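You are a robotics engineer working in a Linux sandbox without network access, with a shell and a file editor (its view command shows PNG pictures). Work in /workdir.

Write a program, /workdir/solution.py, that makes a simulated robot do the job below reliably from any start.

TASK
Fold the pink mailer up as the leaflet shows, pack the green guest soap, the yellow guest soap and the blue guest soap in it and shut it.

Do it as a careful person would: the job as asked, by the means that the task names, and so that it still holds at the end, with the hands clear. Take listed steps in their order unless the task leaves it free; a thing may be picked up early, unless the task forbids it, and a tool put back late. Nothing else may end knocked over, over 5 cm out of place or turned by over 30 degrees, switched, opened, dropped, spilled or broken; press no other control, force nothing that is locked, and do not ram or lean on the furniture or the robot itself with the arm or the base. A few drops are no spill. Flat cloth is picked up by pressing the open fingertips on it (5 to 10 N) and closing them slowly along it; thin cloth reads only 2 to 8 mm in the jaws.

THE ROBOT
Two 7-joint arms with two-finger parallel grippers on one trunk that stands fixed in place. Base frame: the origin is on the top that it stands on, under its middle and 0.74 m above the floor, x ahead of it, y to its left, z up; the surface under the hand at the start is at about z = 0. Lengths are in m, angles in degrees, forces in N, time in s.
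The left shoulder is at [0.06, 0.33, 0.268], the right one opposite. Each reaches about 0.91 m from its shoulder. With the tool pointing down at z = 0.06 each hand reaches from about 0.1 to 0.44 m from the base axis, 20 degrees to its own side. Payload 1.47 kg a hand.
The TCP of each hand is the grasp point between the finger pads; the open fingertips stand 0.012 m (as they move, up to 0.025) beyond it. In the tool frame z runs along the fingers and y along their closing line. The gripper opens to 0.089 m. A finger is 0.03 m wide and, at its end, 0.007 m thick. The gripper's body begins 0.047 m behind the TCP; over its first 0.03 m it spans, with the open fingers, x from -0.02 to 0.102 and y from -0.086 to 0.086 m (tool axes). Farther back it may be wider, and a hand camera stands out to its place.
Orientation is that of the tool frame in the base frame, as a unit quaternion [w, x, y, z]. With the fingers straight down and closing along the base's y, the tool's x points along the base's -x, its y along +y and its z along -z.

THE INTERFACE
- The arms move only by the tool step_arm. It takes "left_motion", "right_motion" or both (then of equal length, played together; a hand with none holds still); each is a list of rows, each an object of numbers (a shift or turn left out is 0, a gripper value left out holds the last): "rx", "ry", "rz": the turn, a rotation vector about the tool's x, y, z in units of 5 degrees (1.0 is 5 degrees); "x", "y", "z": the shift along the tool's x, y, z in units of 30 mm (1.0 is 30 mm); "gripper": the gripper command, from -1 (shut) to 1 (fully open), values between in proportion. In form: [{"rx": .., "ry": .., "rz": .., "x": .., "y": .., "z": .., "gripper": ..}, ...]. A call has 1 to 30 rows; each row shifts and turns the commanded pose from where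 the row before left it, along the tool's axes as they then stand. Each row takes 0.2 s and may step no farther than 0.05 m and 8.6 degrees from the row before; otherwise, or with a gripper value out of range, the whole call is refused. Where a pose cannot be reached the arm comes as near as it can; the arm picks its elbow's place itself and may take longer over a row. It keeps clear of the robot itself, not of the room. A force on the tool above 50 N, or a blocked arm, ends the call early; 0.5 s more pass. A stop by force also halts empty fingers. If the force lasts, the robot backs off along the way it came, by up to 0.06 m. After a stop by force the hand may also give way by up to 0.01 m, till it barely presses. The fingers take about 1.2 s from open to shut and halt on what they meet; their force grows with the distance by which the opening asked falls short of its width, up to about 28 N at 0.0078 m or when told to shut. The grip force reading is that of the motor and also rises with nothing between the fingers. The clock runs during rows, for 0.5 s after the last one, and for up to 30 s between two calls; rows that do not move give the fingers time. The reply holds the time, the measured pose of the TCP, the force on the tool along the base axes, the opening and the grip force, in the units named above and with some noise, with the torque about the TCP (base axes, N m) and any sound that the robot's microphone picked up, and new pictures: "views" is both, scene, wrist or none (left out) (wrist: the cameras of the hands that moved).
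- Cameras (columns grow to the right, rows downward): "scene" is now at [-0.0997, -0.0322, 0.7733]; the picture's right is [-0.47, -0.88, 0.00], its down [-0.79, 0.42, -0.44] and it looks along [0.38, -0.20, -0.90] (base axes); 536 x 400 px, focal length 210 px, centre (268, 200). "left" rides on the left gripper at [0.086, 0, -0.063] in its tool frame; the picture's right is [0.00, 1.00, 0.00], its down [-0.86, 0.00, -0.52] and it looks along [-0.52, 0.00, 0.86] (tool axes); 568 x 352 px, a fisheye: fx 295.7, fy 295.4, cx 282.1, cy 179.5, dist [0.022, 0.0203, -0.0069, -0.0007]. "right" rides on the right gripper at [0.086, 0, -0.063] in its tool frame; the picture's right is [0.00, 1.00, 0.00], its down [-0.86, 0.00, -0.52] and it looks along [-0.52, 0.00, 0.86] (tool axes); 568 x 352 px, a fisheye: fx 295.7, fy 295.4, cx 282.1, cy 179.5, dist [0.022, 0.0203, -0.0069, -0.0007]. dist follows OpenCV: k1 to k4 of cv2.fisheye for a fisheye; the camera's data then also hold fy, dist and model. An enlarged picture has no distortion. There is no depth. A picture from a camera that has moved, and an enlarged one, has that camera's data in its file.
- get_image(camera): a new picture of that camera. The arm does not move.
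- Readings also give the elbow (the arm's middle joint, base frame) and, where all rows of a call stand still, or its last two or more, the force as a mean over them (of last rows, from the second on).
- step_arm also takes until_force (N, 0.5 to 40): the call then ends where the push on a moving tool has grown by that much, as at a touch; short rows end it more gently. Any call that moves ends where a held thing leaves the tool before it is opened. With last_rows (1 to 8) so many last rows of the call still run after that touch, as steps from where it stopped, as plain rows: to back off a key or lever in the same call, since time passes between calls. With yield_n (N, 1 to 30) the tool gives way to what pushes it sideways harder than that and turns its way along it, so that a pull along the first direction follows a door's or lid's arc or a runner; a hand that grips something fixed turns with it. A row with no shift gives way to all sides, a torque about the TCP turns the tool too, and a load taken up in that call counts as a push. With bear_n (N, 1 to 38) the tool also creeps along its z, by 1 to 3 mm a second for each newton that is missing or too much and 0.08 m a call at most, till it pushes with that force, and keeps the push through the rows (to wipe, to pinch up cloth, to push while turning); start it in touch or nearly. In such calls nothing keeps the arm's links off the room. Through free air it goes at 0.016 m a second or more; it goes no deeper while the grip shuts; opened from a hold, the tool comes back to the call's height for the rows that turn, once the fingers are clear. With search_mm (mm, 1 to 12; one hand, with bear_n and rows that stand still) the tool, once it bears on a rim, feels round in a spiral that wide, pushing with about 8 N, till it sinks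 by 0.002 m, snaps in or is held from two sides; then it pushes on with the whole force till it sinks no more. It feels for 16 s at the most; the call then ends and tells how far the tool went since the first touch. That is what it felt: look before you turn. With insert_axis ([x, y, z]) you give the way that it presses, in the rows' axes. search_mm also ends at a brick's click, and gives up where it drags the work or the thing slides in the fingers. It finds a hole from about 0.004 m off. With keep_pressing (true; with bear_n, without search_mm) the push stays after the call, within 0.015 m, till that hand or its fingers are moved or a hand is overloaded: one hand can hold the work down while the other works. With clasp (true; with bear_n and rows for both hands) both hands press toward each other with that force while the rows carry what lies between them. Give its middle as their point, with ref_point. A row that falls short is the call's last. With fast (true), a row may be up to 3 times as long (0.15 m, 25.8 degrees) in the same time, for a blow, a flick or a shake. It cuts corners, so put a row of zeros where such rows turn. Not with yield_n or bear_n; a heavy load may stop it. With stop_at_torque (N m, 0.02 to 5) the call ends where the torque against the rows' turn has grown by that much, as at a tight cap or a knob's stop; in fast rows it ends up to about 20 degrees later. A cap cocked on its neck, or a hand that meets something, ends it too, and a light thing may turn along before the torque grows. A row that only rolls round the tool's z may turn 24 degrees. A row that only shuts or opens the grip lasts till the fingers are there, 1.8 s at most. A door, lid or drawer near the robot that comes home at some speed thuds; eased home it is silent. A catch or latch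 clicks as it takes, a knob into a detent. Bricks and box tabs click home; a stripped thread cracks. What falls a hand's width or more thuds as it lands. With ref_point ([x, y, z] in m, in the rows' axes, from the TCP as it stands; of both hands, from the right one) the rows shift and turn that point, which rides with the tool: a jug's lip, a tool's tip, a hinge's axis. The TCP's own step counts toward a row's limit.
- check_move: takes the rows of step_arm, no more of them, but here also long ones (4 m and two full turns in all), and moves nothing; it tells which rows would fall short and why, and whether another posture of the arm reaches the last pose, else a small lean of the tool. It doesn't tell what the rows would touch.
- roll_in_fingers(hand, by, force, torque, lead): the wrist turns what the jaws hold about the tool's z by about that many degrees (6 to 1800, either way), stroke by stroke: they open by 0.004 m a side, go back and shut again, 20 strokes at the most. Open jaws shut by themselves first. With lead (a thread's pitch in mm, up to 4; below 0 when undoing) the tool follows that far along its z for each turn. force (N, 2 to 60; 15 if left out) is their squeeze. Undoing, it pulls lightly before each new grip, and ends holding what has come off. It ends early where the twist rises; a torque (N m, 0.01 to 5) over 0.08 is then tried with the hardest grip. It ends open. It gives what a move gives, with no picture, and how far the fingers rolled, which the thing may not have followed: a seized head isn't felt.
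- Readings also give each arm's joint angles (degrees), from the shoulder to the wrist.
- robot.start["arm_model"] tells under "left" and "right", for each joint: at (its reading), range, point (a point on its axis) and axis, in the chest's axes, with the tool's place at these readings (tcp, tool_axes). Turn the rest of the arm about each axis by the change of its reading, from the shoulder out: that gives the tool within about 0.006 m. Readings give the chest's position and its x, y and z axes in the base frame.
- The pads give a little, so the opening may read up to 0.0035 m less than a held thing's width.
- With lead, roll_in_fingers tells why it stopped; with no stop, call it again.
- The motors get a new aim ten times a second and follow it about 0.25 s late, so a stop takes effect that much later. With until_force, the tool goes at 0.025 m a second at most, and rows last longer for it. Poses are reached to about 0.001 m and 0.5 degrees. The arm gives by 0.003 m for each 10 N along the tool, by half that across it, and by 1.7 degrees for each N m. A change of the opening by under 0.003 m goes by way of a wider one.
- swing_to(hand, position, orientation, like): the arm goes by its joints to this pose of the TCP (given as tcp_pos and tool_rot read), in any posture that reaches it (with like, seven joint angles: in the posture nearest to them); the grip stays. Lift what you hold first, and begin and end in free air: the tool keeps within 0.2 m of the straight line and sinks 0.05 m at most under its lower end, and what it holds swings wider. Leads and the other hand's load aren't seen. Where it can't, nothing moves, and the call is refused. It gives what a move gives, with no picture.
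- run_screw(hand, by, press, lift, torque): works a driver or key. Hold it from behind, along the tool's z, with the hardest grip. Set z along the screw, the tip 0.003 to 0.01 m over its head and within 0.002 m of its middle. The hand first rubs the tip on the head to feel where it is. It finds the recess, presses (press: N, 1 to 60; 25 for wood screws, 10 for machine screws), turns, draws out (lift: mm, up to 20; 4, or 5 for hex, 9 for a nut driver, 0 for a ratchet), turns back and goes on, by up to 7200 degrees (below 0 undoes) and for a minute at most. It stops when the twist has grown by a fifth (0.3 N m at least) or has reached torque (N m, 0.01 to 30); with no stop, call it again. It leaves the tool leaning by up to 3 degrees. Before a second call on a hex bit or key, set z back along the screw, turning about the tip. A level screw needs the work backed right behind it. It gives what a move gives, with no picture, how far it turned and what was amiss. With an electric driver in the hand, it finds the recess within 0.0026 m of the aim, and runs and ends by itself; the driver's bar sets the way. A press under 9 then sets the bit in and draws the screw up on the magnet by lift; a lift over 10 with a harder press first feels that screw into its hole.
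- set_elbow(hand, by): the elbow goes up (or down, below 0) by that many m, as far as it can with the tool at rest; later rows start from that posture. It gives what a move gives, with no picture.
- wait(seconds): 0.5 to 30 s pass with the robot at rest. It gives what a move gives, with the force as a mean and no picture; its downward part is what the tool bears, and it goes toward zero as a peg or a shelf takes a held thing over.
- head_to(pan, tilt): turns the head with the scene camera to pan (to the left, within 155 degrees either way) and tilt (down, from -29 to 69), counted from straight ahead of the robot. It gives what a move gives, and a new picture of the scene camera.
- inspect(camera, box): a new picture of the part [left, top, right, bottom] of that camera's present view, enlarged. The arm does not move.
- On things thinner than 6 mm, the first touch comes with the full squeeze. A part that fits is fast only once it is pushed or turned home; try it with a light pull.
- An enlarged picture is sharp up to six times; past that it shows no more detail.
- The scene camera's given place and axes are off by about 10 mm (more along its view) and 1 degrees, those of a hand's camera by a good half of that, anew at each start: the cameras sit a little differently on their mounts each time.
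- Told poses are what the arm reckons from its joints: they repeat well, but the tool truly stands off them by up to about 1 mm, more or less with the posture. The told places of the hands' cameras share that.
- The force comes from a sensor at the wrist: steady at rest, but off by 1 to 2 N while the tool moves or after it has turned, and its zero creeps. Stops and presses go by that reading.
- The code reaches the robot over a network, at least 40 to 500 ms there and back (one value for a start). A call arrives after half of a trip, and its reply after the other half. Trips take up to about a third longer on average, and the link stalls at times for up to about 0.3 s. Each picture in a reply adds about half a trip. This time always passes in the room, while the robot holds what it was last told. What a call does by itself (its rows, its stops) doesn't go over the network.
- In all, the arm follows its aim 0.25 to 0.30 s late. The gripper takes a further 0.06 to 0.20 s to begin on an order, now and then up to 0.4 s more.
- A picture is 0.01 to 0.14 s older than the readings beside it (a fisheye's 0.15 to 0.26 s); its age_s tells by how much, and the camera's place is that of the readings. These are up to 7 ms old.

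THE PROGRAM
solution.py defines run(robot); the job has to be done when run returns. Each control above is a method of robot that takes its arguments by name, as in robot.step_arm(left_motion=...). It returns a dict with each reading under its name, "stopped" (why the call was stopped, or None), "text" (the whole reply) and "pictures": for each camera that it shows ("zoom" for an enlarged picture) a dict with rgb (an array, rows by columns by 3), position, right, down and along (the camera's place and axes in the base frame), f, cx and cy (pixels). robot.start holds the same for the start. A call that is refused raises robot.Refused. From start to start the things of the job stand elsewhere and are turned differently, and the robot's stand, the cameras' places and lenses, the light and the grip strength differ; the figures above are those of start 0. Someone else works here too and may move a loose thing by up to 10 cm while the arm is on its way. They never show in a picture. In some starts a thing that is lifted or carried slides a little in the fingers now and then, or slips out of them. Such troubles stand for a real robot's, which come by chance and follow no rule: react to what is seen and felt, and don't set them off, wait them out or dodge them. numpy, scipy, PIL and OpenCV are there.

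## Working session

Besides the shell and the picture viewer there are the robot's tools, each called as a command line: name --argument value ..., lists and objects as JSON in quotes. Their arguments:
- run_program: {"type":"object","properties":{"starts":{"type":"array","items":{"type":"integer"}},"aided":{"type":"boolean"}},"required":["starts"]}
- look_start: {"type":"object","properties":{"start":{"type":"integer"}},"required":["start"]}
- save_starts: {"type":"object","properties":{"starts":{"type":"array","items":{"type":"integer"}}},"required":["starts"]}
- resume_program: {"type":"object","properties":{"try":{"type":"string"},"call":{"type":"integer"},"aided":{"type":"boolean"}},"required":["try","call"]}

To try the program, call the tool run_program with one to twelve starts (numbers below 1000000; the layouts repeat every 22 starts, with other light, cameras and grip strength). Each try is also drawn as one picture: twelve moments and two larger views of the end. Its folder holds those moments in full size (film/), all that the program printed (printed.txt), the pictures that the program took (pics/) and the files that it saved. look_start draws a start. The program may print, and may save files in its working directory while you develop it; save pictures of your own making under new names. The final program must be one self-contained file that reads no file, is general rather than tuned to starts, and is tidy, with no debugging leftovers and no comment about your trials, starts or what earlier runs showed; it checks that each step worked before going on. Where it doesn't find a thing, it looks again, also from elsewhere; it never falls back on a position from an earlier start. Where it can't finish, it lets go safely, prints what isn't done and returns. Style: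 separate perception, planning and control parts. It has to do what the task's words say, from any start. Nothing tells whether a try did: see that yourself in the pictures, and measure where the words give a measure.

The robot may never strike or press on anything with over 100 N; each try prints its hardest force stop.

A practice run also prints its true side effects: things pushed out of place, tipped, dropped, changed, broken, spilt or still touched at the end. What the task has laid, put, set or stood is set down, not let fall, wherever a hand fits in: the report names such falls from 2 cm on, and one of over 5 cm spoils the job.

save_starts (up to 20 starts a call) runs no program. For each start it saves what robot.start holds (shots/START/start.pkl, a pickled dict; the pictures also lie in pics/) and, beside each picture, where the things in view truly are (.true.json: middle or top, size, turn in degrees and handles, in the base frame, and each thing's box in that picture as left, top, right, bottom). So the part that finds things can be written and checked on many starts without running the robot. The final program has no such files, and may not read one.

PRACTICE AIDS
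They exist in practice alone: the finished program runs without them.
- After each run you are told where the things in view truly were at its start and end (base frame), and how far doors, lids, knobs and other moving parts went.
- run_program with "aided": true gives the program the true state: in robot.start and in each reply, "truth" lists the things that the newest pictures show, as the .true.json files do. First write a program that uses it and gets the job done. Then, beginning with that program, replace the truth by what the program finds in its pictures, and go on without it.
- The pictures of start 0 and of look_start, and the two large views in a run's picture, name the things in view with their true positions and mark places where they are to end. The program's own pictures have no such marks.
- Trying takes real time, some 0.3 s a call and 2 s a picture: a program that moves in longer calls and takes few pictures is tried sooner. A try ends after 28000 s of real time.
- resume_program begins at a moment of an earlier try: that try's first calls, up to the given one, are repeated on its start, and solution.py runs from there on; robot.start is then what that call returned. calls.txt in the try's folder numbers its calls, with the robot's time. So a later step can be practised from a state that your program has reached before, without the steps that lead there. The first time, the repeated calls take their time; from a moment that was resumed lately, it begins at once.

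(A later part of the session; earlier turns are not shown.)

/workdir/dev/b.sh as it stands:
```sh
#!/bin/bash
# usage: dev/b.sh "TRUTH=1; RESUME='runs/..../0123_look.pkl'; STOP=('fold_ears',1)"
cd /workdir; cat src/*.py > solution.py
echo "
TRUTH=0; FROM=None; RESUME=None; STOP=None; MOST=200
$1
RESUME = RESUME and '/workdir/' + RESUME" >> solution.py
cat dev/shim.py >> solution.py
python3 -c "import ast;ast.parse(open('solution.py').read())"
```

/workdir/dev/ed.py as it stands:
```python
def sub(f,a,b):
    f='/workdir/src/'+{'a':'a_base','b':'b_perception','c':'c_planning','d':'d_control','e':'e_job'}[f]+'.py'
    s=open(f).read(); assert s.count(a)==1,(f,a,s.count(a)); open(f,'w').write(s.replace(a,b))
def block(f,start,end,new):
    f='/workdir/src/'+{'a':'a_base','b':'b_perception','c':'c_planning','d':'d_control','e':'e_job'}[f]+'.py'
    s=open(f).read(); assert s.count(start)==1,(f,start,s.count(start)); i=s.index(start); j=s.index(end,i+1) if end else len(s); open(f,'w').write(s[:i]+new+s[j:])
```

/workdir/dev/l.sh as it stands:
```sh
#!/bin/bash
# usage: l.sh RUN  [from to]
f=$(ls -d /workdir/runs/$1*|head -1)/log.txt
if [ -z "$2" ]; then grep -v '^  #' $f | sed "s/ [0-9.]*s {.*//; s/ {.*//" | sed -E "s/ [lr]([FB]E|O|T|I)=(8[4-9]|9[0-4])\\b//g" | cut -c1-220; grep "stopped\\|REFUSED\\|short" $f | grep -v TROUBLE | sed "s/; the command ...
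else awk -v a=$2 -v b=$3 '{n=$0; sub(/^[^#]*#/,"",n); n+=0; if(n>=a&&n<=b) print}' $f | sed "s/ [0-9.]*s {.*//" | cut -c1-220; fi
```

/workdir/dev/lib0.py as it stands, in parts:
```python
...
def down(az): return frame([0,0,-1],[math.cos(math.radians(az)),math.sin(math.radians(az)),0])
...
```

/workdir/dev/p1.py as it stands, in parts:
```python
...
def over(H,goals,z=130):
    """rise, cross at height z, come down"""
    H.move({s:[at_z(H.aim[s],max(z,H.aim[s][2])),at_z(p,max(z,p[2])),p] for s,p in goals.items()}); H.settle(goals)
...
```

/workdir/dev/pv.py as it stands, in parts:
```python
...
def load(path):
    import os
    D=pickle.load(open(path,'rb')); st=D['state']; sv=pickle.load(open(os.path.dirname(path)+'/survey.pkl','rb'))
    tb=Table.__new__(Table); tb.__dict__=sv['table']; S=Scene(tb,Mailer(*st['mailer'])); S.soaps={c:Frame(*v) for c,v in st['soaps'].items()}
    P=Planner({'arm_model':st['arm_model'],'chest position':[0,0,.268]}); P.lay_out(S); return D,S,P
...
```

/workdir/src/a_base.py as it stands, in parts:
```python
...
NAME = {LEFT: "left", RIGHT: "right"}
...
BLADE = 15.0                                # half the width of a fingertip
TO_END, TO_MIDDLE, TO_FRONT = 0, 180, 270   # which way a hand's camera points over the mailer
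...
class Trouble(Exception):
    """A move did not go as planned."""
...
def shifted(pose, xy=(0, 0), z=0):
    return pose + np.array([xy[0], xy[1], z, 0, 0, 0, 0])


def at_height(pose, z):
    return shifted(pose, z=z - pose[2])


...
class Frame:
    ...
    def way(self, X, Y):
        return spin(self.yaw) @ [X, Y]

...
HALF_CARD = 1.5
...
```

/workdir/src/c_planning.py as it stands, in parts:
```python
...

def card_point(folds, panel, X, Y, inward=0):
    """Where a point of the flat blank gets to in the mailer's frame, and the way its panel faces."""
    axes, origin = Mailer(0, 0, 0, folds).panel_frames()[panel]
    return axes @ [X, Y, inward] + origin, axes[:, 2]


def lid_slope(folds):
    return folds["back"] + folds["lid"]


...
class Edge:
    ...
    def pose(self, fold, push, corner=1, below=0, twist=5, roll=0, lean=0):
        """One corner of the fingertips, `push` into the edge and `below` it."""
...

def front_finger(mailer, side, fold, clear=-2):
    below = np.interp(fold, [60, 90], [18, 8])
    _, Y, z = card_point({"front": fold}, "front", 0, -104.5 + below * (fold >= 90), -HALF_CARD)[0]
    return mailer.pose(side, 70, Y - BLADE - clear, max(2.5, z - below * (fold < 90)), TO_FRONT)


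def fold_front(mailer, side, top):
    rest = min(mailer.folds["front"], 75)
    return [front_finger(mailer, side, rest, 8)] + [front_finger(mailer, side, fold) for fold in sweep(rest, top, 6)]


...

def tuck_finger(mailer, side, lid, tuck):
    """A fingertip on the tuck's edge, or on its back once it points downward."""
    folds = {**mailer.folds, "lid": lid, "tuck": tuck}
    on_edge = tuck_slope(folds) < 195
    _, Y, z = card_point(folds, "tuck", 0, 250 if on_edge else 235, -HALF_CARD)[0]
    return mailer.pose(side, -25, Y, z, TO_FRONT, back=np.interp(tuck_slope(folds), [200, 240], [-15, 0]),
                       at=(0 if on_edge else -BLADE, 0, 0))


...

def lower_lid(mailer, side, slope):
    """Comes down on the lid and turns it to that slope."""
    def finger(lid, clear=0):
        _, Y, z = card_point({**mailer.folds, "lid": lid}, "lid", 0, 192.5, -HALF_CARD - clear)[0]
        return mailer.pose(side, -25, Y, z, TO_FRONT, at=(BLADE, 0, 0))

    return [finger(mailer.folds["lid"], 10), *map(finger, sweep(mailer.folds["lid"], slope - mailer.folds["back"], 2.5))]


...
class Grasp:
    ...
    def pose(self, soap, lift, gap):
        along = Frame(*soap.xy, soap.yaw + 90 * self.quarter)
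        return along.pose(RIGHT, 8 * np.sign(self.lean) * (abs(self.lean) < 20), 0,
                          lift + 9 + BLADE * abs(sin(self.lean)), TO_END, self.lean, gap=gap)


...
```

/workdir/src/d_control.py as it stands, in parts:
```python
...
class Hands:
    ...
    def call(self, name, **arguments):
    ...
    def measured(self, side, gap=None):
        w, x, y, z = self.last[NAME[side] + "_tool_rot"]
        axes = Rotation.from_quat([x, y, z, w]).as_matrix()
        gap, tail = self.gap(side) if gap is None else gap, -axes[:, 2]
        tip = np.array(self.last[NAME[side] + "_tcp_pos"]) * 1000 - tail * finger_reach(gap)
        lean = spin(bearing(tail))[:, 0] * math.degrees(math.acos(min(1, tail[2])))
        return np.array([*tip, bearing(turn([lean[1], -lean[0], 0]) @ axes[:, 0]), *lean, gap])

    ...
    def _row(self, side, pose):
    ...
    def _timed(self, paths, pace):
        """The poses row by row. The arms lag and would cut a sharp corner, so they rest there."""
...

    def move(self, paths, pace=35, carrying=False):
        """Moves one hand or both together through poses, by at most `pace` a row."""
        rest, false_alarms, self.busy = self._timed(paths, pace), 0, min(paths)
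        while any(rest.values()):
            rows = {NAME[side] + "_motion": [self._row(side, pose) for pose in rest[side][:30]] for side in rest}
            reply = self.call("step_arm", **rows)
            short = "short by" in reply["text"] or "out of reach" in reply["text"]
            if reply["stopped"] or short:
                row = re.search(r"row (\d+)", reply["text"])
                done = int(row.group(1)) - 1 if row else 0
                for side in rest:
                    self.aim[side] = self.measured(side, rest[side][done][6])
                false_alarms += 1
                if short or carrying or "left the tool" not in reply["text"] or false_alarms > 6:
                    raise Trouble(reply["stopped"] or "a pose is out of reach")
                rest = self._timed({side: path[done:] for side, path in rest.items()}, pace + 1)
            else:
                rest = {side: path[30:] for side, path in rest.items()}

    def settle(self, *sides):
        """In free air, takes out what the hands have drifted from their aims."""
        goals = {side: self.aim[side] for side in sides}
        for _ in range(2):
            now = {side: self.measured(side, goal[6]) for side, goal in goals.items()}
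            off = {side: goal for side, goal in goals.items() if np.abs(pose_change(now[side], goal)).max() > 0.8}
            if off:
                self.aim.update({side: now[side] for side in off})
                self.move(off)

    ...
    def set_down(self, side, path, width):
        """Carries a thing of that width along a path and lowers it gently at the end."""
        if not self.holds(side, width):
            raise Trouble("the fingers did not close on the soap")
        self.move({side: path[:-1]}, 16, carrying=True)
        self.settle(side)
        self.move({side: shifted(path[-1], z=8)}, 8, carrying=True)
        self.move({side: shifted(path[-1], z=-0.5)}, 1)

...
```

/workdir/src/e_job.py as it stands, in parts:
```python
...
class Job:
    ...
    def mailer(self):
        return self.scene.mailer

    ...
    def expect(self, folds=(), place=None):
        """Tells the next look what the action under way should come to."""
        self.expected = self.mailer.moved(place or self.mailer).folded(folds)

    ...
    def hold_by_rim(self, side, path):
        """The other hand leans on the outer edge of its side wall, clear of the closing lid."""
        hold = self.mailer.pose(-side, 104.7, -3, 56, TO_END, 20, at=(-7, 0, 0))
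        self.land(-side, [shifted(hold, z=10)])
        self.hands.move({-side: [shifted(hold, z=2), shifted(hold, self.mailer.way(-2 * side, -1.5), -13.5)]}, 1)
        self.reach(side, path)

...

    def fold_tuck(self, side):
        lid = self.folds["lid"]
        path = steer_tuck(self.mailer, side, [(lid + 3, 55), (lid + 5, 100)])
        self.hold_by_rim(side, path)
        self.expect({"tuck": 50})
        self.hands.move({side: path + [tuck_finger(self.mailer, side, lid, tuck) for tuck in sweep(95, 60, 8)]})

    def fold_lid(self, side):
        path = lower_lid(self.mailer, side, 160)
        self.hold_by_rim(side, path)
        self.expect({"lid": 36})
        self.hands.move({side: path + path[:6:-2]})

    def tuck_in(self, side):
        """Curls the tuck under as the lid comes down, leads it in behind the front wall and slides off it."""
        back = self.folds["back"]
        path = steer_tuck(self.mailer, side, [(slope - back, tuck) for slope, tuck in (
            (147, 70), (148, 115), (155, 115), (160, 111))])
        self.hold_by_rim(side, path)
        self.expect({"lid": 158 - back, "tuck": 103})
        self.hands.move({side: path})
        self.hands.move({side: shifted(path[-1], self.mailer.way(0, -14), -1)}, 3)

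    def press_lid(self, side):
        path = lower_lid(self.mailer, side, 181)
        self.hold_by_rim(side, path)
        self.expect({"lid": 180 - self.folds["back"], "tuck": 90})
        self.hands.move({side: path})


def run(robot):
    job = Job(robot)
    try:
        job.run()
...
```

resume_program --try "079_start16" --call 823 --aided true

```text
start 16: the program ran to its end; ended at 2097 s after 136 calls; force stops 0; side effects: none; picture: runs/080_start16/film.png
truly, at the start (base frame, m): pink mailer middle [0.143, -0.045, 0.002], turned -88.0 degrees; green guest soap middle [0.342, 0.171, 0.01], turned -135.0 degrees; pink mailer inside top [0.147, -0.045, 0.003], turned -88.0 degrees; yellow guest soap middle [0.182, 0.256, 0.01], turned 6.0 degrees; blue guest soap middle [0.217, -0.326, 0.01], turned 120.0 degrees; mailer leaflet middle [0.503, -0.093, 0.133], turned -92.0 degrees; coffee soap bar middle [0.378, 0.33, 0.029], turned -92.0 degrees; pink mailer right lid wing middle [0.303, -0.15, 0.002], turned to 0.0 degrees (shut 90.0, open 0.0); pink mailer left lid wing middle [0.294, 0.072, 0.002], turned to 0.0 degrees (shut 90.0, open 0.0); pink mailer right back ear middle [0.225, -0.164, 0.002], turned to 0.0 degrees (shut 90.0, open 0.0); pink mailer tuck flap middle [0.371, -0.036, 0.002], turned to -0.0 degrees (shut 90.0, open 0.0); pink mailer lid middle [0.298, -0.039, 0.002], turned to -0.0 degrees (shut 90.0, open 0.0); pink mailer back wall middle [0.222, -0.042, 0.002], turned to -0.0 degrees (shut 90.0, open 0.0); pink mailer left back ear middle [0.215, 0.08, 0.002], turned to 0.0 degrees (shut 90.0, open 0.0); pink mailer right outer wall middle [0.149, -0.175, 0.002], turned to -0.0 degrees (shut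 90.0, open 0.0); pink mailer right wall top middle [0.15, -0.205, 0.002], turned to 0.0 degrees (shut 90.0, open 0.0)
truly, at the end (base frame, m): pink mailer middle [0.252, -0.143, 0.002], turned -89.0 degrees; green guest soap middle [0.257, -0.144, 0.013], turned -180.0 degrees; yellow guest soap middle [0.259, -0.205, 0.013], turned 2.0 degrees; blue guest soap middle [0.26, -0.082, 0.013], turned -2.0 degrees; pink mailer tuck flap middle [0.221, -0.143, 0.129], turned to 66.3 degrees (shut 90.0, open 0.0); pink mailer lid middle [0.273, -0.143, 0.095], turned to 35.8 degrees (shut 90.0, open 0.0); pink mailer right wall top middle [0.253, -0.243, 0.055], turned to 85.2 degrees (shut 90.0, open 0.0); pink mailer right inner wall middle [0.253, -0.239, 0.029], turned to 94.0 degrees (shut 90.0, open 0.0); pink mailer right outer wall middle [0.254, -0.246, 0.028], turned to 89.5 degrees (shut 90.0, open 0.0); pink mailer left lid wing middle [0.256, -0.052, 0.084], turned to 94.3 degrees (shut 90.0, open 0.0); pink mailer back wall middle [0.303, -0.142, 0.028], turned to 91.1 degrees (shut 90.0, open 0.0); coffee soap bar middle [0.378, 0.33, 0.029], turned -92.0 degrees; pink mailer front wall middle [0.2, -0.143, 0.028], turned to 87.7 degrees (shut 90.0, open 0.0); pink mailer left wall top middle [0.251, -0.043, 0.055], turned to 85.9 degrees (shut 90.0, open 0.0); mailer leaflet middle [0.503, -0.093, 0.133], turned -92.0 degrees; pink mailer left inner wall middle [0.251, -0.047, 0.029], turned to 93.3 degrees (shut 90.0, open 0.0)
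truly, parts that move: pink mailer right lid wing turns from 90 (shut) to 0 (open) degrees: 0 at the start, 0 to 161.9 on the way, 94.9 at the end; pink mailer left lid wing turns from 90 (shut) to 0 (open) degrees: 0 at the start, 0 to 162.6 on the way, 94.3 at the end; pink mailer right back ear turns from 90 (shut) to 0 (open) degrees: 0 at the start, 0 to 0 on the way, 0 at the end; pink mailer tuck flap turns from 90 (shut) to 0 (open) degrees: -0 at the start, -0 to 112.4 on the way, 66.3 at the end; pink mailer lid turns from 90 (shut) to 0 (open) degrees: -0 at the start, -1.1 to 65.4 on the way, 35.8 at the end; pink mailer back wall turns from 90 (shut) to 0 (open) degrees: -0 at the start, -0 to 91.5 on the way, 91.1 at the end; pink mailer left back ear turns from 90 (shut) to 0 (open) degrees: 0 at the start, 0 to 0 on the way, 0 at the end; pink mailer right outer wall turns from 90 (shut) to 0 (open) degrees: -0 at the start, -0 to 89.8 on the way, 89.5 at the end
Not done, nor anything after it: tucking in.
```

```bash
cd /workdir && dev/l.sh 080
```

```text
LOOK #827 (245,-131,-89.7) F=90 B=88 lW=97 rW=99
TRUE      (244,-131,-89.9) F=88 B=88 lW=94 rW=95
ACT #827 bend_tuck [1]
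LOOK #849 (247,-133,-89.3) F=90 B=88 T=23 lW=97 rW=99
TRUE      (246,-133,-89.3) F=88 B=88 T=22 lW=94 rW=95
ACT #849 fold_tuck [1]
LOOK #865 (248,-135,-89.5) F=91 B=87 L=2 T=47 lW=97 rW=99
TRUE      (247,-135,-89.3) F=88 B=88 T=48 lW=94 rW=95
ACT #865 fold_lid [1]
LOOK #882 (248,-136,-89.7) F=91 B=92 L=32 T=47 lW=97 rW=99
TRUE      (247,-136,-89.7) F=88 B=91 L=33 T=48 lW=94 rW=95
ACT #882 tuck_in [1]
LOOK #900 (250,-138,-89.3) F=91 B=92 L=35 T=61 lW=97 rW=99
TRUE      (249,-138,-89.4) F=88 B=91 L=36 T=62 lW=94 rW=95
ACT #900 tuck_in [1]
LOOK #920 (251,-140,-89.3) F=91 B=92 L=34 T=64 lW=97 rW=99
TRUE      (250,-140,-89.6) F=88 B=91 L=36 T=65 lW=94 rW=99
ACT #920 tuck_in [1]
LOOK #940 (252,-141,-89.4) F=91 B=92 L=34 T=66 lW=97 rW=99
TRUE      (251,-141,-89.6) F=88 B=91 L=36 T=66 lW=94 rW=99
ACT #940 tuck_in [1]
LOOK #958 (253,-143,-89.3) F=90 B=92 L=34 T=66 lW=97 rW=99
TRUE      (252,-143,-89.2) F=88 B=91 L=36 T=66 lW=94 rW=99
```

```bash
cd /workdir && dev/b.sh "RESUME='runs/080_start16/0882_look.pkl'; MOST=8
def main(J):
    side=1; H=J.hands; back=J.folds['back']
    path = steer_tuck(J.mailer, side, [(slope - back, tuck) for slope, tuck in ((147, 70), (148, 115), (155, 115), (160, 111))])
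    J.hold_by_rim(side,path)
    for a,b in ((0,10),(10,15),(15,19),(19,24),(24,28),(28,33),(33,37)):
        H.move({side:path[a:b]}); snap(J,('left',))
    for d in (4,8,14):
        H.move({side: shifted(path[-1], J.mailer.way(0, -d), -1)}, 3); snap(J,('scene',))
"
```

```text
(no output)
```

resume_program --try "080_start16" --call 882 --aided true

```text
start 16: the program ran to its end; ended at 1952 s after 32 calls; force stops 0; side effects: mailer left roll is still touched; picture: runs/081_start16/film.png
truly, at the start (base frame, m): pink mailer middle [0.143, -0.045, 0.002], turned -88.0 degrees; green guest soap middle [0.342, 0.171, 0.01], turned -135.0 degrees; pink mailer inside top [0.147, -0.045, 0.003], turned -88.0 degrees; yellow guest soap middle [0.182, 0.256, 0.01], turned 6.0 degrees; blue guest soap middle [0.217, -0.326, 0.01], turned 120.0 degrees; mailer leaflet middle [0.503, -0.093, 0.133], turned -92.0 degrees; coffee soap bar middle [0.378, 0.33, 0.029], turned -92.0 degrees; pink mailer right lid wing middle [0.303, -0.15, 0.002], turned to 0.0 degrees (shut 90.0, open 0.0); pink mailer left lid wing middle [0.294, 0.072, 0.002], turned to 0.0 degrees (shut 90.0, open 0.0); pink mailer right back ear middle [0.225, -0.164, 0.002], turned to 0.0 degrees (shut 90.0, open 0.0); pink mailer tuck flap middle [0.371, -0.036, 0.002], turned to -0.0 degrees (shut 90.0, open 0.0); pink mailer lid middle [0.298, -0.039, 0.002], turned to -0.0 degrees (shut 90.0, open 0.0); pink mailer back wall middle [0.222, -0.042, 0.002], turned to -0.0 degrees (shut 90.0, open 0.0); pink mailer left back ear middle [0.215, 0.08, 0.002], turned to 0.0 degrees (shut 90.0, open 0.0); pink mailer right outer wall middle [0.149, -0.175, 0.002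], turned to -0.0 degrees (shut 90.0, open 0.0); pink mailer right wall top middle [0.15, -0.205, 0.002], turned to 0.0 degrees (shut 90.0, open 0.0)
truly, at the end (base frame, m): pink mailer middle [0.25, -0.138, 0.002], turned -90.0 degrees; green guest soap middle [0.254, -0.139, 0.013], turned -180.0 degrees; pink mailer inside top [0.254, -0.138, 0.003], turned -90.0 degrees; yellow guest soap middle [0.256, -0.2, 0.013], turned 2.0 degrees; blue guest soap middle [0.257, -0.077, 0.013], turned -2.0 degrees; pink mailer left wall top middle [0.249, -0.039, 0.055], turned to 85.7 degrees (shut 90.0, open 0.0); pink mailer left lid wing middle [0.255, -0.048, 0.085], turned to 94.3 degrees (shut 90.0, open 0.0); pink mailer left outer wall middle [0.249, -0.035, 0.028], turned to 90.5 degrees (shut 90.0, open 0.0); pink mailer left inner wall middle [0.249, -0.042, 0.029], turned to 93.5 degrees (shut 90.0, open 0.0); pink mailer left front ear middle [0.219, -0.039, 0.027], turned to 91.2 degrees (shut 90.0, open 0.0); pink mailer front wall middle [0.197, -0.138, 0.028], turned to 87.9 degrees (shut 90.0, open 0.0); pink mailer tuck flap middle [0.22, -0.138, 0.132], turned to 63.4 degrees (shut 90.0, open 0.0); pink mailer lid middle [0.271, -0.138, 0.095], turned to 34.1 degrees (shut 90.0, open 0.0); pink mailer back wall middle [0.301, -0.138, 0.028], turned to 91.2 degrees (shut 90.0, open 0.0); pink mailer right lid wing middle [0.256, -0.228, 0.085], turned to 94.9 degrees (shut 90.0, open 0.0); pink mailer right wall top middle [0.25, -0.238, 0.055], turned to 85.2 degrees (shut 90.0, open 0.0)
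truly, parts that move: pink mailer right lid wing turns from 90 (shut) to 0 (open) degrees: 0 at the start, 0 to 95 on the way, 94.9 at the end; pink mailer left lid wing turns from 90 (shut) to 0 (open) degrees: 0 at the start, 0 to 94.4 on the way, 94.3 at the end; pink mailer right back ear turns from 90 (shut) to 0 (open) degrees: 0 at the start, 0 to 0 on the way, 0 at the end; pink mailer tuck flap turns from 90 (shut) to 0 (open) degrees: -0 at the start, -0 to 109.9 on the way, 63.4 at the end; pink mailer lid turns from 90 (shut) to 0 (open) degrees: -0 at the start, -0.8 to 64.7 on the way, 34.1 at the end; pink mailer back wall turns from 90 (shut) to 0 (open) degrees: -0 at the start, -0 to 91.5 on the way, 91.2 at the end; pink mailer left back ear turns from 90 (shut) to 0 (open) degrees: 0 at the start, 0 to 0 on the way, 0 at the end; pink mailer right outer wall turns from 90 (shut) to 0 (open) degrees: -0 at the start, -0 to 89.5 on the way, 89.5 at the end
The mailer is folded, packed and shut.
```

```bash
cd /workdir && tail -25 runs/081*/log.txt | sed -E 's/ [lr]([FB]E|O|T|I)=[0-9]+//g' | cut -c1-150; ls runs/081*/pics/*.png | tail -12
```

```text
  #888 step_ t1914 l[-111.9,-2.6,108.5] F[-1,0,1] g0.0 r[104.1,56.3,329.4] F[0,2,0] g0.0 
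  #890 step_ t1917 l[-111.4,-3.5,63.4] F[-1,0,0] g0.0 r[104.2,56.4,329.4] F[0,1,0] g0.0 
  #891 step_ t1922 l[-109.7,-3.2,52.4] F[-8,-6,27] g0.0 r[104.1,56.3,329.5] F[0,1,1] g0.0 
  #892 swing t1926 l[-109.5,-2.9,52.4] F[-8,-5,26] g0.0 r[-25.4,-51.5,250.0] F[0,1,0] g0.0 
  #893 step_ t1927 l[-109.4,-2.8,52.4] F[-8,-5,26] g0.0 r[-25.3,-52.1,156.4] F[0,2,0] g0.0 
  #894 step_ t1930 l[-109.1,-2.5,52.3] F[-6,-5,24] g0.0 r[-25.1,-75.0,89.9] F[-1,1,2] g0.0 
TRUE      (248,-137,-89.9) F=88 B=91 L=56 T=66 lW=94 rW=95
  #896 step_ t1932 l[-108.9,-2.3,52.3] F[-8,-5,27] g0.0 r[-24.4,-66.6,82.2] F[0,-3,2] g0.0 
TRUE      (248,-137,-89.7) F=88 B=91 L=57 T=89 lW=94 rW=95
  #898 step_ t1934 l[-108.7,-2.1,52.3] F[-5,-3,24] g0.0 r[-24.1,-56.5,76.9] F[0,-3,3] g0.0 
TRUE      (249,-137,-89.6) F=88 B=91 L=57 T=110 lW=94 rW=95
  #900 step_ t1937 l[-108.7,-2.0,52.4] F[-5,-3,24] g0.0 r[-24.3,-57.0,71.7] F[1,-3,2] g0.0 
TRUE      (249,-137,-89.6) F=88 B=91 L=60 T=110 lW=94 rW=95
  #902 step_ t1939 l[-108.7,-1.9,52.4] F[-5,-3,24] g0.0 r[-24.7,-58.1,65.8] F[1,-2,2] g0.0 
TRUE      (249,-138,-89.7) F=88 B=91 L=62 T=110 lW=94 rW=95
  #904 step_ t1941 l[-108.6,-1.8,52.4] F[-5,-3,24] g0.0 r[-24.3,-59.3,62.2] F[-1,-1,2] g0.0 
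TRUE      (249,-138,-89.7) F=88 B=91 L=62 T=108 lW=94 rW=95
  #906 step_ t1943 l[-108.5,-1.7,52.4] F[-5,-2,23] g0.0 r[-25.2,-60.8,58.4] F[0,-1,1] g0.0 
TRUE      (249,-138,-89.7) F=88 B=91 L=63 T=107 lW=94 rW=95
  #908 step_ t1945 l[-108.5,-1.6,52.3] F[-5,-2,23] g0.0 r[-25.3,-64.7,57.3] F[0,-1,2] g0.0 
TRUE      (250,-138,-89.7) F=88 B=91 L=62 T=102 lW=94 rW=95
  #910 step_ t1947 l[-108.4,-1.5,52.3] F[-4,-2,24] g0.0 r[-25.5,-68.2,57.2] F[0,0,1] g0.0 
TRUE      (250,-138,-89.7) F=88 B=91 L=62 T=98 lW=94 rW=95
  #912 step_ t1948 l[-108.3,-1.5,52.3] F[-4,-2,23] g0.0 r[-25.3,-74.2,56.7] F[0,2,0] g0.0 
TRUE      (250,-138,-89.7) F=88 B=91 L=34 T=63 lW=94 rW=95
runs/081_start16/pics/968_right.png
runs/081_start16/pics/974_left.png
runs/081_start16/pics/976_left.png
runs/081_start16/pics/978_left.png
runs/081_start16/pics/980_left.png
runs/081_start16/pics/982_left.png
runs/081_start16/pics/984_left.png
runs/081_start16/pics/986_left.png
runs/081_start16/pics/988_zoom.png
runs/081_start16/pics/990_zoom.png
runs/081_start16/pics/992_zoom.png
runs/081_start16/pics/993_scene.png
```

```bash
cd /workdir && python3 - <<'E'
import sys; sys.path.insert(0,'dev')
from ed import *
block('c','def tuck_finger','def lower_lid','''def fold_tuck(mailer, side):
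    """A fingertip on the bent tuck's edge takes it round, and lets it come back."""
    def finger(more, tuck):
        _, Y, z = card_point({**mailer.folds, "lid": mailer.folds["lid"] + more, "tuck": tuck}, "tuck", 0, 250, -HALF_CARD)[0]
        return mailer.pose(side, -25, Y, z, TO_FRONT, back=-15)

    path = [finger(*folds) for folds in through((0, mailer.folds["tuck"]), (3, 55), (5, 100), (0, 60))]
    return [shifted(path[0], z=10)] + path


def tuck_in(mailer, side):
    """Astride the tuck's crease, the front finger curls the tuck under; the back one then brings the lid down."""
    def fingers(slope, tuck, depth):
        folds = {**mailer.folds, "lid": slope - mailer.folds["back"], "tuck": tuck}
        _, Y, z = card_point(folds, "tuck", 0, 204.3 + depth, -HALF_CARD)[0]
        return mailer.pose(side, -10, Y, z, TO_END, back=-15, gap=45, at=(0, 22.5, 0))

    path = [fingers(*stage) for stage in through((lid_slope(mailer.folds), mailer.folds["tuck"], 32), (146, 70, 32),
                                                 (147, 119, 32), (155, 117, 28), (167, 101, 19))]
    return [shifted(path[0], z=10)] + path + [shifted(path[-1], mailer.way(0, -7))]


''')
sub('c','''def card_point(''','''def through(*stages):
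    return [values for a, b in zip(stages, stages[1:]) for values in np.linspace(a, b, 9)]


def card_point(''')
block('e','    def fold_tuck','    def fold_lid','''    def fold_tuck(self, side):
        path = fold_tuck(self.mailer, side)
        self.hold_by_rim(side, path)
        self.expect({"tuck": 50})
        self.hands.move({side: path})

''')
block('e','    def tuck_in','    def press_lid','''    def tuck_in(self, side):
        path = tuck_in(self.mailer, side)
        self.hold_by_rim(side, path)
        self.expect({"lid": 165 - self.folds["back"], "tuck": 100})
        self.hands.move({side: path})

''')
E
dev/b.sh "RESUME='runs/080_start16/0882_look.pkl'; MOST=200
Job.pack=lambda self:None"
```

```text
(no output)
```

resume_program --try "080_start16" --call 882 --aided true

```text
start 16: the program ran to its end; ended at 1996 s after 40 calls; force stops 0; side effects: none; picture: runs/082_start16/film.png
truly, at the start (base frame, m): pink mailer middle [0.143, -0.045, 0.002], turned -88.0 degrees; green guest soap middle [0.342, 0.171, 0.01], turned -135.0 degrees; pink mailer inside top [0.147, -0.045, 0.003], turned -88.0 degrees; yellow guest soap middle [0.182, 0.256, 0.01], turned 6.0 degrees; blue guest soap middle [0.217, -0.326, 0.01], turned 120.0 degrees; mailer leaflet middle [0.503, -0.093, 0.133], turned -92.0 degrees; coffee soap bar middle [0.378, 0.33, 0.029], turned -92.0 degrees; pink mailer right lid wing middle [0.303, -0.15, 0.002], turned to 0.0 degrees (shut 90.0, open 0.0); pink mailer left lid wing middle [0.294, 0.072, 0.002], turned to 0.0 degrees (shut 90.0, open 0.0); pink mailer right back ear middle [0.225, -0.164, 0.002], turned to 0.0 degrees (shut 90.0, open 0.0); pink mailer tuck flap middle [0.371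, -0.036, 0.002], turned to -0.0 degrees (shut 90.0, open 0.0); pink mailer lid middle [0.298, -0.039, 0.002], turned to -0.0 degrees (shut 90.0, open 0.0); pink mailer back wall middle [0.222, -0.042, 0.002], turned to -0.0 degrees (shut 90.0, open 0.0); pink mailer left back ear middle [0.215, 0.08, 0.002], turned to 0.0 degrees (shut 90.0, open 0.0); pink mailer right outer wall middle [0.149, -0.175, 0.002], turned to -0.0 degrees (shut 90.0, open 0.0); pink mailer right wall top middle [0.15, -0.205, 0.002], turned to 0.0 degrees (shut 90.0, open 0.0)
truly, at the end (base frame, m): pink mailer middle [0.244, -0.139, 0.002], turned -91.0 degrees; pink mailer right wall top middle [0.243, -0.24, 0.055], turned to 85.2 degrees (shut 90.0, open 0.0); pink mailer lid middle [0.244, -0.139, 0.054], turned to 88.7 degrees (shut 90.0, open 0.0); pink mailer right lid wing middle [0.243, -0.23, 0.035], turned to 94.9 degrees (shut 90.0, open 0.0); pink mailer right inner wall middle [0.243, -0.236, 0.029], turned to 94.0 degrees (shut 90.0, open 0.0); pink mailer right outer wall middle [0.243, -0.243, 0.028], turned to 89.5 degrees (shut 90.0, open 0.0); pink mailer right front ear middle [0.211, -0.239, 0.029], turned to 89.4 degrees (shut 90.0, open 0.0); pink mailer back wall middle [0.295, -0.14, 0.028], turned to 91.4 degrees (shut 90.0, open 0.0); coffee soap bar middle [0.378, 0.33, 0.029], turned -92.0 degrees; pink mailer tuck flap middle [0.195, -0.139, 0.031], turned to 90.2 degrees (shut 90.0, open 0.0); pink mailer front wall middle [0.19, -0.139, 0.028], turned to 83.4 degrees (shut 90.0, open 0.0); mailer leaflet middle [0.503, -0.093, 0.133], turned -92.0 degrees; pink mailer left wall top middle [0.245, -0.039, 0.055], turned to 85.7 degrees (shut 90.0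, open 0.0); pink mailer left lid wing middle [0.245, -0.049, 0.035], turned to 94.3 degrees (shut 90.0, open 0.0); pink mailer left inner wall middle [0.245, -0.043, 0.029], turned to 93.5 degrees (shut 90.0, open 0.0); pink mailer left outer wall middle [0.245, -0.036, 0.028], turned to 89.5 degrees (shut 90.0, open 0.0)
truly, parts that move: pink mailer right lid wing turns from 90 (shut) to 0 (open) degrees: 0 at the start, 0 to 94.9 on the way, 94.9 at the end; pink mailer left lid wing turns from 90 (shut) to 0 (open) degrees: 0 at the start, 0 to 94.3 on the way, 94.3 at the end; pink mailer right back ear turns from 90 (shut) to 0 (open) degrees: 0 at the start, 0 to 0 on the way, 0 at the end; pink mailer tuck flap turns from 90 (shut) to 0 (open) degrees: -0 at the start, -0 to 104.8 on the way, 90.2 at the end; pink mailer lid turns from 90 (shut) to 0 (open) degrees: -0 at the start, -0 to 88.8 on the way, 88.7 at the end; pink mailer back wall turns from 90 (shut) to 0 (open) degrees: -0 at the start, -0 to 91.4 on the way, 91.4 at the end; pink mailer left back ear turns from 90 (shut) to 0 (open) degrees: 0 at the start, 0 to 0 on the way, 0 at the end; pink mailer right outer wall turns from 90 (shut) to 0 (open) degrees: -0 at the start, -0 to 89.5 on the way, 89.5 at the end
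The mailer is folded, packed and shut.
```

```bash
cd /workdir && dev/l.sh 082
```

```text
LOOK #886 (248,-136,-89.7) F=91 B=92 L=32 T=47 lW=97 rW=99
TRUE      (247,-136,-89.7) F=88 B=91 L=33 T=48 lW=94 rW=95
ACT #886 tuck_in [1]
LOOK #906 (244,-138,-90.4) F=93 B=92 L=71 T=103 lW=97 rW=99
TRUE      (244,-138,-90.4) F=83 B=91 L=71 T=98 lW=94 rW=95
ACT #906 press_lid [1]
LOOK #922 (245,-140,-90.5) F=90 B=92 L=86 T=85 lW=97 rW=99
TRUE      (244,-139,-90.6) F=83 B=91 L=89 T=90 lW=94 rW=95
  #896 step_ t1939 l[-108.0,-1.6,52.6] F[-2,-1,2] g0.0 r[-10.6,-26.2,67.0] F[0,2,1] g45.3 stopped in row 8 (right hand): the held thing left the tool
```

View /workdir/runs/082_start16/film.png

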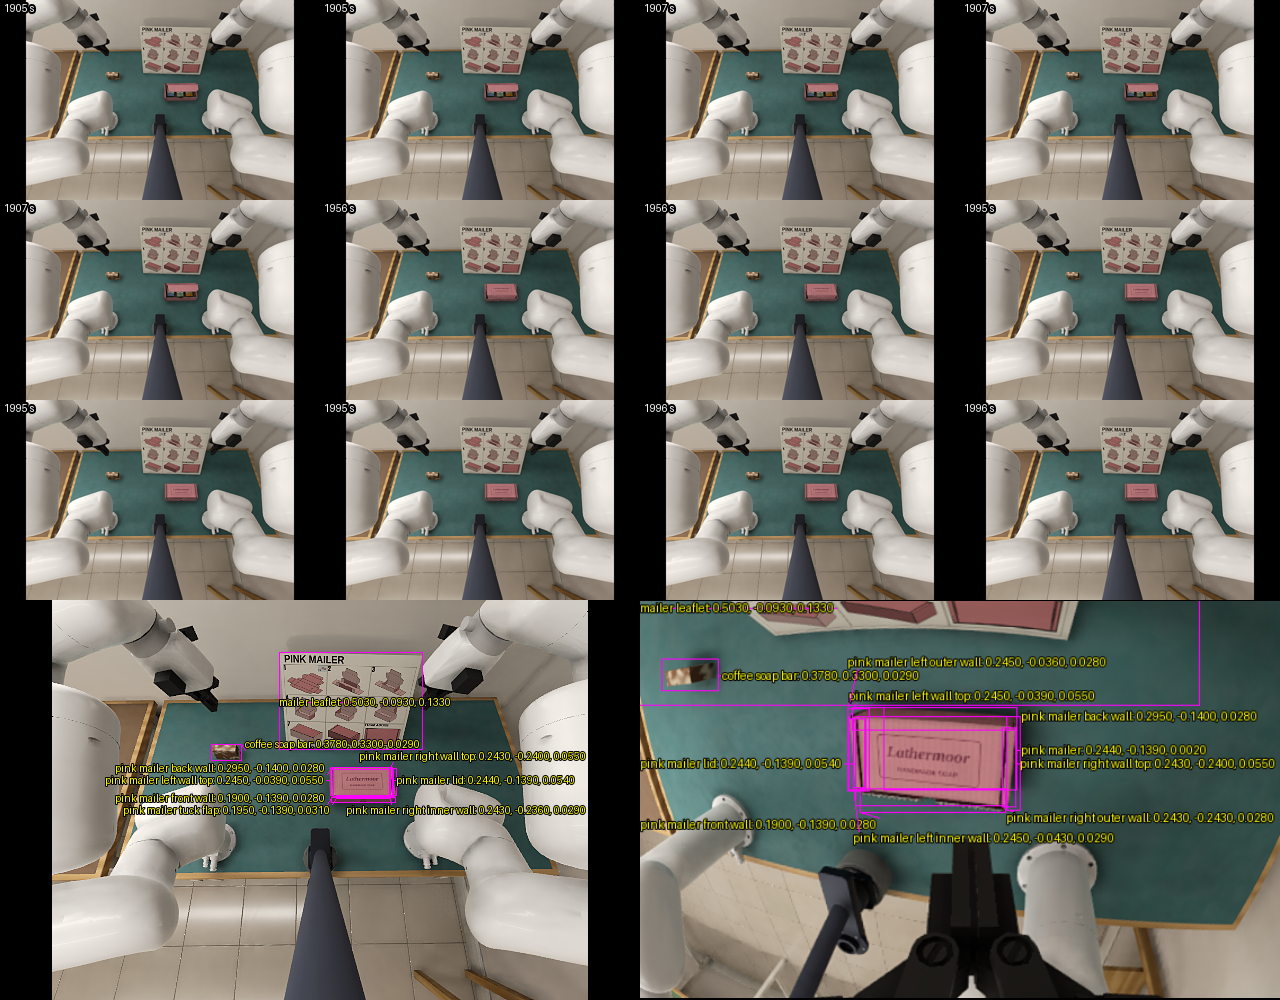

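```bash
cd /workdir && dev/l.sh 082 893 899 | cut -c1-150; python3 - <<'E'
import pickle
D=pickle.load(open('/workdir/runs/082_start16/0922_look.pkl','rb'))
for k,v in D['truth'].items():
    if 'now' in v: print(k[12:],v['now'],end='; ')
print(D['truth']['pink mailer front wall'])
E
```

```text
  #893 swing t1928 l[-108.8,-2.3,52.2] F[-5,-4,24] g0.0 r[-10.4,-16.5,250.4] F[0,2,0] g44.7 
  #894 step_ t1930 l[-108.6,-2.2,52.2] F[-4,-3,22] g0.0 r[-10.1,-16.2,159.6] F[0,2,0] g44.7 
  #895 step_ t1937 l[-107.9,-1.6,52.1] F[-5,-2,24] g0.0 r[-9.6,-21.6,74.3] F[0,-1,4] g46.8 
  #896 step_ t1939 l[-108.0,-1.6,52.6] F[-2,-1,2] g0.0 r[-10.6,-26.2,67.0] F[0,2,1] g45.3 stopped in row 8 (right hand): the held thing left the tool;
  #897 step_ t1940 l[-107.8,-1.4,53.0] F[-1,0,3] g0.0 r[-11.2,-33.8,65.9] F[-1,3,4] g45.6 
  #898 step_ t1943 l[-108.1,-1.4,52.9] F[-1,0,3] g0.0 r[-9.3,-35.3,249.9] F[0,1,0] g44.7 
  #899 step_ t1944 l[-108.1,-1.4,52.9] F[-1,0,3] g0.0 r[-9.5,-34.7,250.1] F[0,1,0] g0.0 
right wall top 85.2; lid 88.7; right lid wing 94.9; right inner wall 94.0; right outer wall 89.5; right front ear 89.4; back wall 91.4; tuck flap 90.2; front wall 83.4; left wall top 85.7; left lid wing 94.3; left inner wall 93.5; left outer wall 89.5; {'name': 'pink mailer front wall', 'centre': [0.19, -0.139, 0.028], 'moves': 'turns', 'axis': [0.01, 1.0, 0.0], 'pivot': [0.193, -0.139, 0.002], 'now': 83.4, 'shut_open': [90.0, 0.0]}
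```

```bash
cd /workdir && python3 - <<'E'
import sys; sys.path.insert(0,'dev')
from ed import *
block('d','    def move(self','    def settle','''    def move(self, paths, pace=35, alarms=6):
        """Moves one hand or both together through poses, by at most `pace` a row.

        Card that springs off a finger is reported as a lost load and halts both hands; so many alarms are passed over.
        """
        rest, self.busy = self._timed(paths, pace), min(paths)
        while any(rest.values()):
            rows = {NAME[side] + "_motion": [self._row(side, pose) for pose in rest[side][:30]] for side in rest}
            reply = self.call("step_arm", **rows)
            if reply["stopped"] or "short by" in reply["text"] or "out of reach" in reply["text"]:
                row = re.search(r"row (\\d+)", reply["text"])
                rest = {side: path[int(row.group(1)) - 1 if row else 0:] for side, path in rest.items()}
                idle = {side: self.aim[side] for side in NAME if side not in rest}
                self.aim = {side: self.measured(side, rest.get(side, [self.aim[side]])[0][6]) for side in NAME}
                if not alarms or "left the tool" not in reply["text"]:
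                    raise Trouble(reply["stopped"] or "a pose is out of reach")
                if idle:
                    self.move(idle, 2, alarms - 1)
                return self.move(rest, pace + 1, alarms - 1)
            rest = {side: path[30:] for side, path in rest.items()}

''')
s=open('src/d_control.py').read().replace('carrying=True','alarms=0'); open('src/d_control.py','w').write(s)
block('e','    def press_lid','def run','''    def press_lid(self, side):
        """Presses the lid home, and sets the front wall upright, which the tuck has pushed out."""
        lid, front = lower_lid(self.mailer, side, 182), fold_front(self.mailer, side, 90, -25)
        path = lid + [at_height(lid[-1], 70), at_height(front[0], 70)] + front + front[:1]
        self.hold_by_rim(side, path)
        self.expect({"lid": 180 - self.folds["back"], "tuck": 90})
        self.hands.move({side: path})


''')
sub('c','def front_finger(mailer, side, fold, clear=-2):','def front_finger(mailer, side, fold, clear, X=70):')
sub('c','mailer.pose(side, 70, Y - BLADE','mailer.pose(side, X, Y - BLADE')
sub('c','def fold_front(mailer, side, top):','def fold_front(mailer, side, top, X=70):')
sub('c','[front_finger(mailer, side, rest, 8)] + [front_finger(mailer, side, fold) for','[front_finger(mailer, side, rest, 8, X)] + [front_finger(mailer, side, fold, -2, X) for')
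E
dev/b.sh "RESUME='runs/080_start16/0882_look.pkl'; MOST=8
def main(J):
    side=1; H=J.hands
    path = tuck_in(J.mailer, side)
    J.hold_by_rim(side,path)
    for a,b in ((0,10),(10,19),(19,24),(24,28),(28,31),(31,34),(34,37),(37,38)):
        H.move({side:path[a:b]}); snap(J,('left',))
    J.withdraw(); J.eyes.look(J.mailer.folded({'lid':73,'tuck':100}))
    J.attempt(J.press_lid,side)
"
```

```text
(no output)
```

resume_program --try "080_start16" --call 882 --aided true

```text
start 16: the program ran to its end; ended at 2015 s after 56 calls; force stops 0; side effects: none; picture: runs/083_start16/film.png
truly, at the start (base frame, m): pink mailer middle [0.143, -0.045, 0.002], turned -88.0 degrees; green guest soap middle [0.342, 0.171, 0.01], turned -135.0 degrees; pink mailer inside top [0.147, -0.045, 0.003], turned -88.0 degrees; yellow guest soap middle [0.182, 0.256, 0.01], turned 6.0 degrees; blue guest soap middle [0.217, -0.326, 0.01], turned 120.0 degrees; mailer leaflet middle [0.503, -0.093, 0.133], turned -92.0 degrees; coffee soap bar middle [0.378, 0.33, 0.029], turned -92.0 degrees; pink mailer right lid wing middle [0.303, -0.15, 0.002], turned to 0.0 degrees (shut 90.0, open 0.0); pink mailer left lid wing middle [0.294, 0.072, 0.002], turned to 0.0 degrees (shut 90.0, open 0.0); pink mailer right back ear middle [0.225, -0.164, 0.002], turned to 0.0 degrees (shut 90.0, open 0.0); pink mailer tuck flap middle [0.371, -0.036, 0.002], turned to -0.0 degrees (shut 90.0, open 0.0); pink mailer lid middle [0.298, -0.039, 0.002], turned to -0.0 degrees (shut 90.0, open 0.0); pink mailer back wall middle [0.222, -0.042, 0.002], turned to -0.0 degrees (shut 90.0, open 0.0); pink mailer left back ear middle [0.215, 0.08, 0.002], turned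 to 0.0 degrees (shut 90.0, open 0.0); pink mailer right outer wall middle [0.149, -0.175, 0.002], turned to -0.0 degrees (shut 90.0, open 0.0); pink mailer right wall top middle [0.15, -0.205, 0.002], turned to 0.0 degrees (shut 90.0, open 0.0)
truly, at the end (base frame, m): pink mailer middle [0.252, -0.14, 0.002], turned -89.0 degrees; pink mailer right wall top middle [0.254, -0.241, 0.055], turned to 85.2 degrees (shut 90.0, open 0.0); pink mailer lid middle [0.253, -0.14, 0.053], turned to 90.3 degrees (shut 90.0, open 0.0); pink mailer right lid wing middle [0.254, -0.231, 0.034], turned to 94.9 degrees (shut 90.0, open 0.0); pink mailer right inner wall middle [0.254, -0.237, 0.029], turned to 94.0 degrees (shut 90.0, open 0.0); pink mailer right outer wall middle [0.254, -0.244, 0.028], turned to 89.5 degrees (shut 90.0, open 0.0); pink mailer back wall middle [0.303, -0.14, 0.028], turned to 91.4 degrees (shut 90.0, open 0.0); coffee soap bar middle [0.378, 0.33, 0.029], turned -92.0 degrees; pink mailer tuck flap middle [0.204, -0.141, 0.028], turned to 89.3 degrees (shut 90.0, open 0.0); pink mailer front wall middle [0.201, -0.141, 0.028], turned to 89.0 degrees (shut 90.0, open 0.0); pink mailer left wall top middle [0.251, -0.04, 0.055], turned to 85.9 degrees (shut 90.0, open 0.0); mailer leaflet middle [0.503, -0.093, 0.133], turned -92.0 degrees; pink mailer left lid wing middle [0.251, -0.05, 0.034], turned to 94.3 degrees (shut 90.0, open 0.0); pink mailer left inner wall middle [0.251, -0.044, 0.029], turned to 93.3 degrees (shut 90.0, open 0.0); pink mailer left outer wall middle [0.251, -0.037, 0.028], turned to 89.5 degrees (shut 90.0, open 0.0); pink mailer left front ear middle [0.221, -0.041, 0.027], turned to 89.9 degrees (shut 90.0, open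 0.0)
truly, parts that move: pink mailer right lid wing turns from 90 (shut) to 0 (open) degrees: 0 at the start, 0 to 94.9 on the way, 94.9 at the end; pink mailer left lid wing turns from 90 (shut) to 0 (open) degrees: 0 at the start, 0 to 94.3 on the way, 94.3 at the end; pink mailer right back ear turns from 90 (shut) to 0 (open) degrees: 0 at the start, 0 to 0 on the way, 0 at the end; pink mailer tuck flap turns from 90 (shut) to 0 (open) degrees: -0 at the start, -0 to 108.8 on the way, 89.3 at the end; pink mailer lid turns from 90 (shut) to 0 (open) degrees: -0 at the start, -0 to 90.3 on the way, 90.3 at the end; pink mailer back wall turns from 90 (shut) to 0 (open) degrees: -0 at the start, -0 to 91.5 on the way, 91.4 at the end; pink mailer left back ear turns from 90 (shut) to 0 (open) degrees: 0 at the start, 0 to 0 on the way, 0 at the end; pink mailer right outer wall turns from 90 (shut) to 0 (open) degrees: -0 at the start, -0 to 89.5 on the way, 89.5 at the end
The mailer is folded, packed and shut.
```

```bash
cd /workdir && sed -n '11,$p' runs/083*/log.txt | sed -E 's/ [lr]([FB]E|O|T|I|W)=[0-9]+//g' | grep -B1 "^TRUE" | grep -v '^--' | cut -c1-110
```

```text
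TRUE      (248,-137,-89.7) F=88 B=91 L=57 T=62
  #897 step_ t1936 l[-108.1,-1.7,52.4] F[-4,-3,23] g0.0 r[-9.4,-17.8,82.6] F[2,-3,3] g45.9 
TRUE      (249,-138,-89.3) F=88 B=91 L=57 T=109
  #899 step_ t1938 l[-108.1,-1.6,52.4] F[-5,-2,24] g0.0 r[-9.7,-18.6,78.7] F[2,-3,2] g45.6 
TRUE      (250,-138,-89.6) F=88 B=91 L=59 T=109
  #901 step_ t1940 l[-108.0,-1.4,52.4] F[-4,-2,23] g0.0 r[-10.1,-20.4,75.8] F[0,-2,4] g46.5 
TRUE      (250,-138,-89.4) F=88 B=91 L=61 T=107
  #903 step_ t1942 l[-108.0,-1.3,52.4] F[-4,-2,23] g0.0 r[-9.8,-21.7,73.4] F[1,2,4] g47.1 
TRUE      (250,-138,-89.1) F=88 B=91 L=63 T=104
  #905 step_ t1944 l[-108.0,-1.3,52.4] F[-4,-2,23] g0.0 r[-10.1,-23.9,70.2] F[2,5,4] g46.5 
TRUE      (250,-138,-89.4) F=87 B=92 L=67 T=101
  #909 step_ t1949 l[-107.8,-1.3,52.4] F[-3,-2,24] g0.0 r[-11.4,-27.0,65.7] F[0,5,4] g45.9 
TRUE      (250,-138,-89.6) F=84 B=92 L=72 T=98
  #911 step_ t1951 l[-107.8,-1.3,52.4] F[-3,-2,24] g0.0 r[-11.0,-34.4,64.9] F[0,4,3] g45.6 
TRUE      (250,-138,-89.6) F=84 B=91 L=74 T=97
LOOK #921 (251,-139,-89.6) F=91 B=92 L=73 T=79 1.6s {'b': [255, -74, 0], 'y': [-42, -141, 165], 'g': [253, -13
TRUE      (250,-138,-89.7) F=84 B=91 L=74 T=97 {'g': [254, -139, -180], 'y': [256, -201, 2], 'b': [257, -77, -
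LOOK #937 (253,-141,-88.9) F=93 B=92 L=89 T=84 1.4s {'b': [255, -74, 0], 'y': [-42, -140, 163], 'g': [253, -13
TRUE      (252,-140,-89.2) F=89 B=91 L=90 T=89 {'b': [259, -79, -2]}
```

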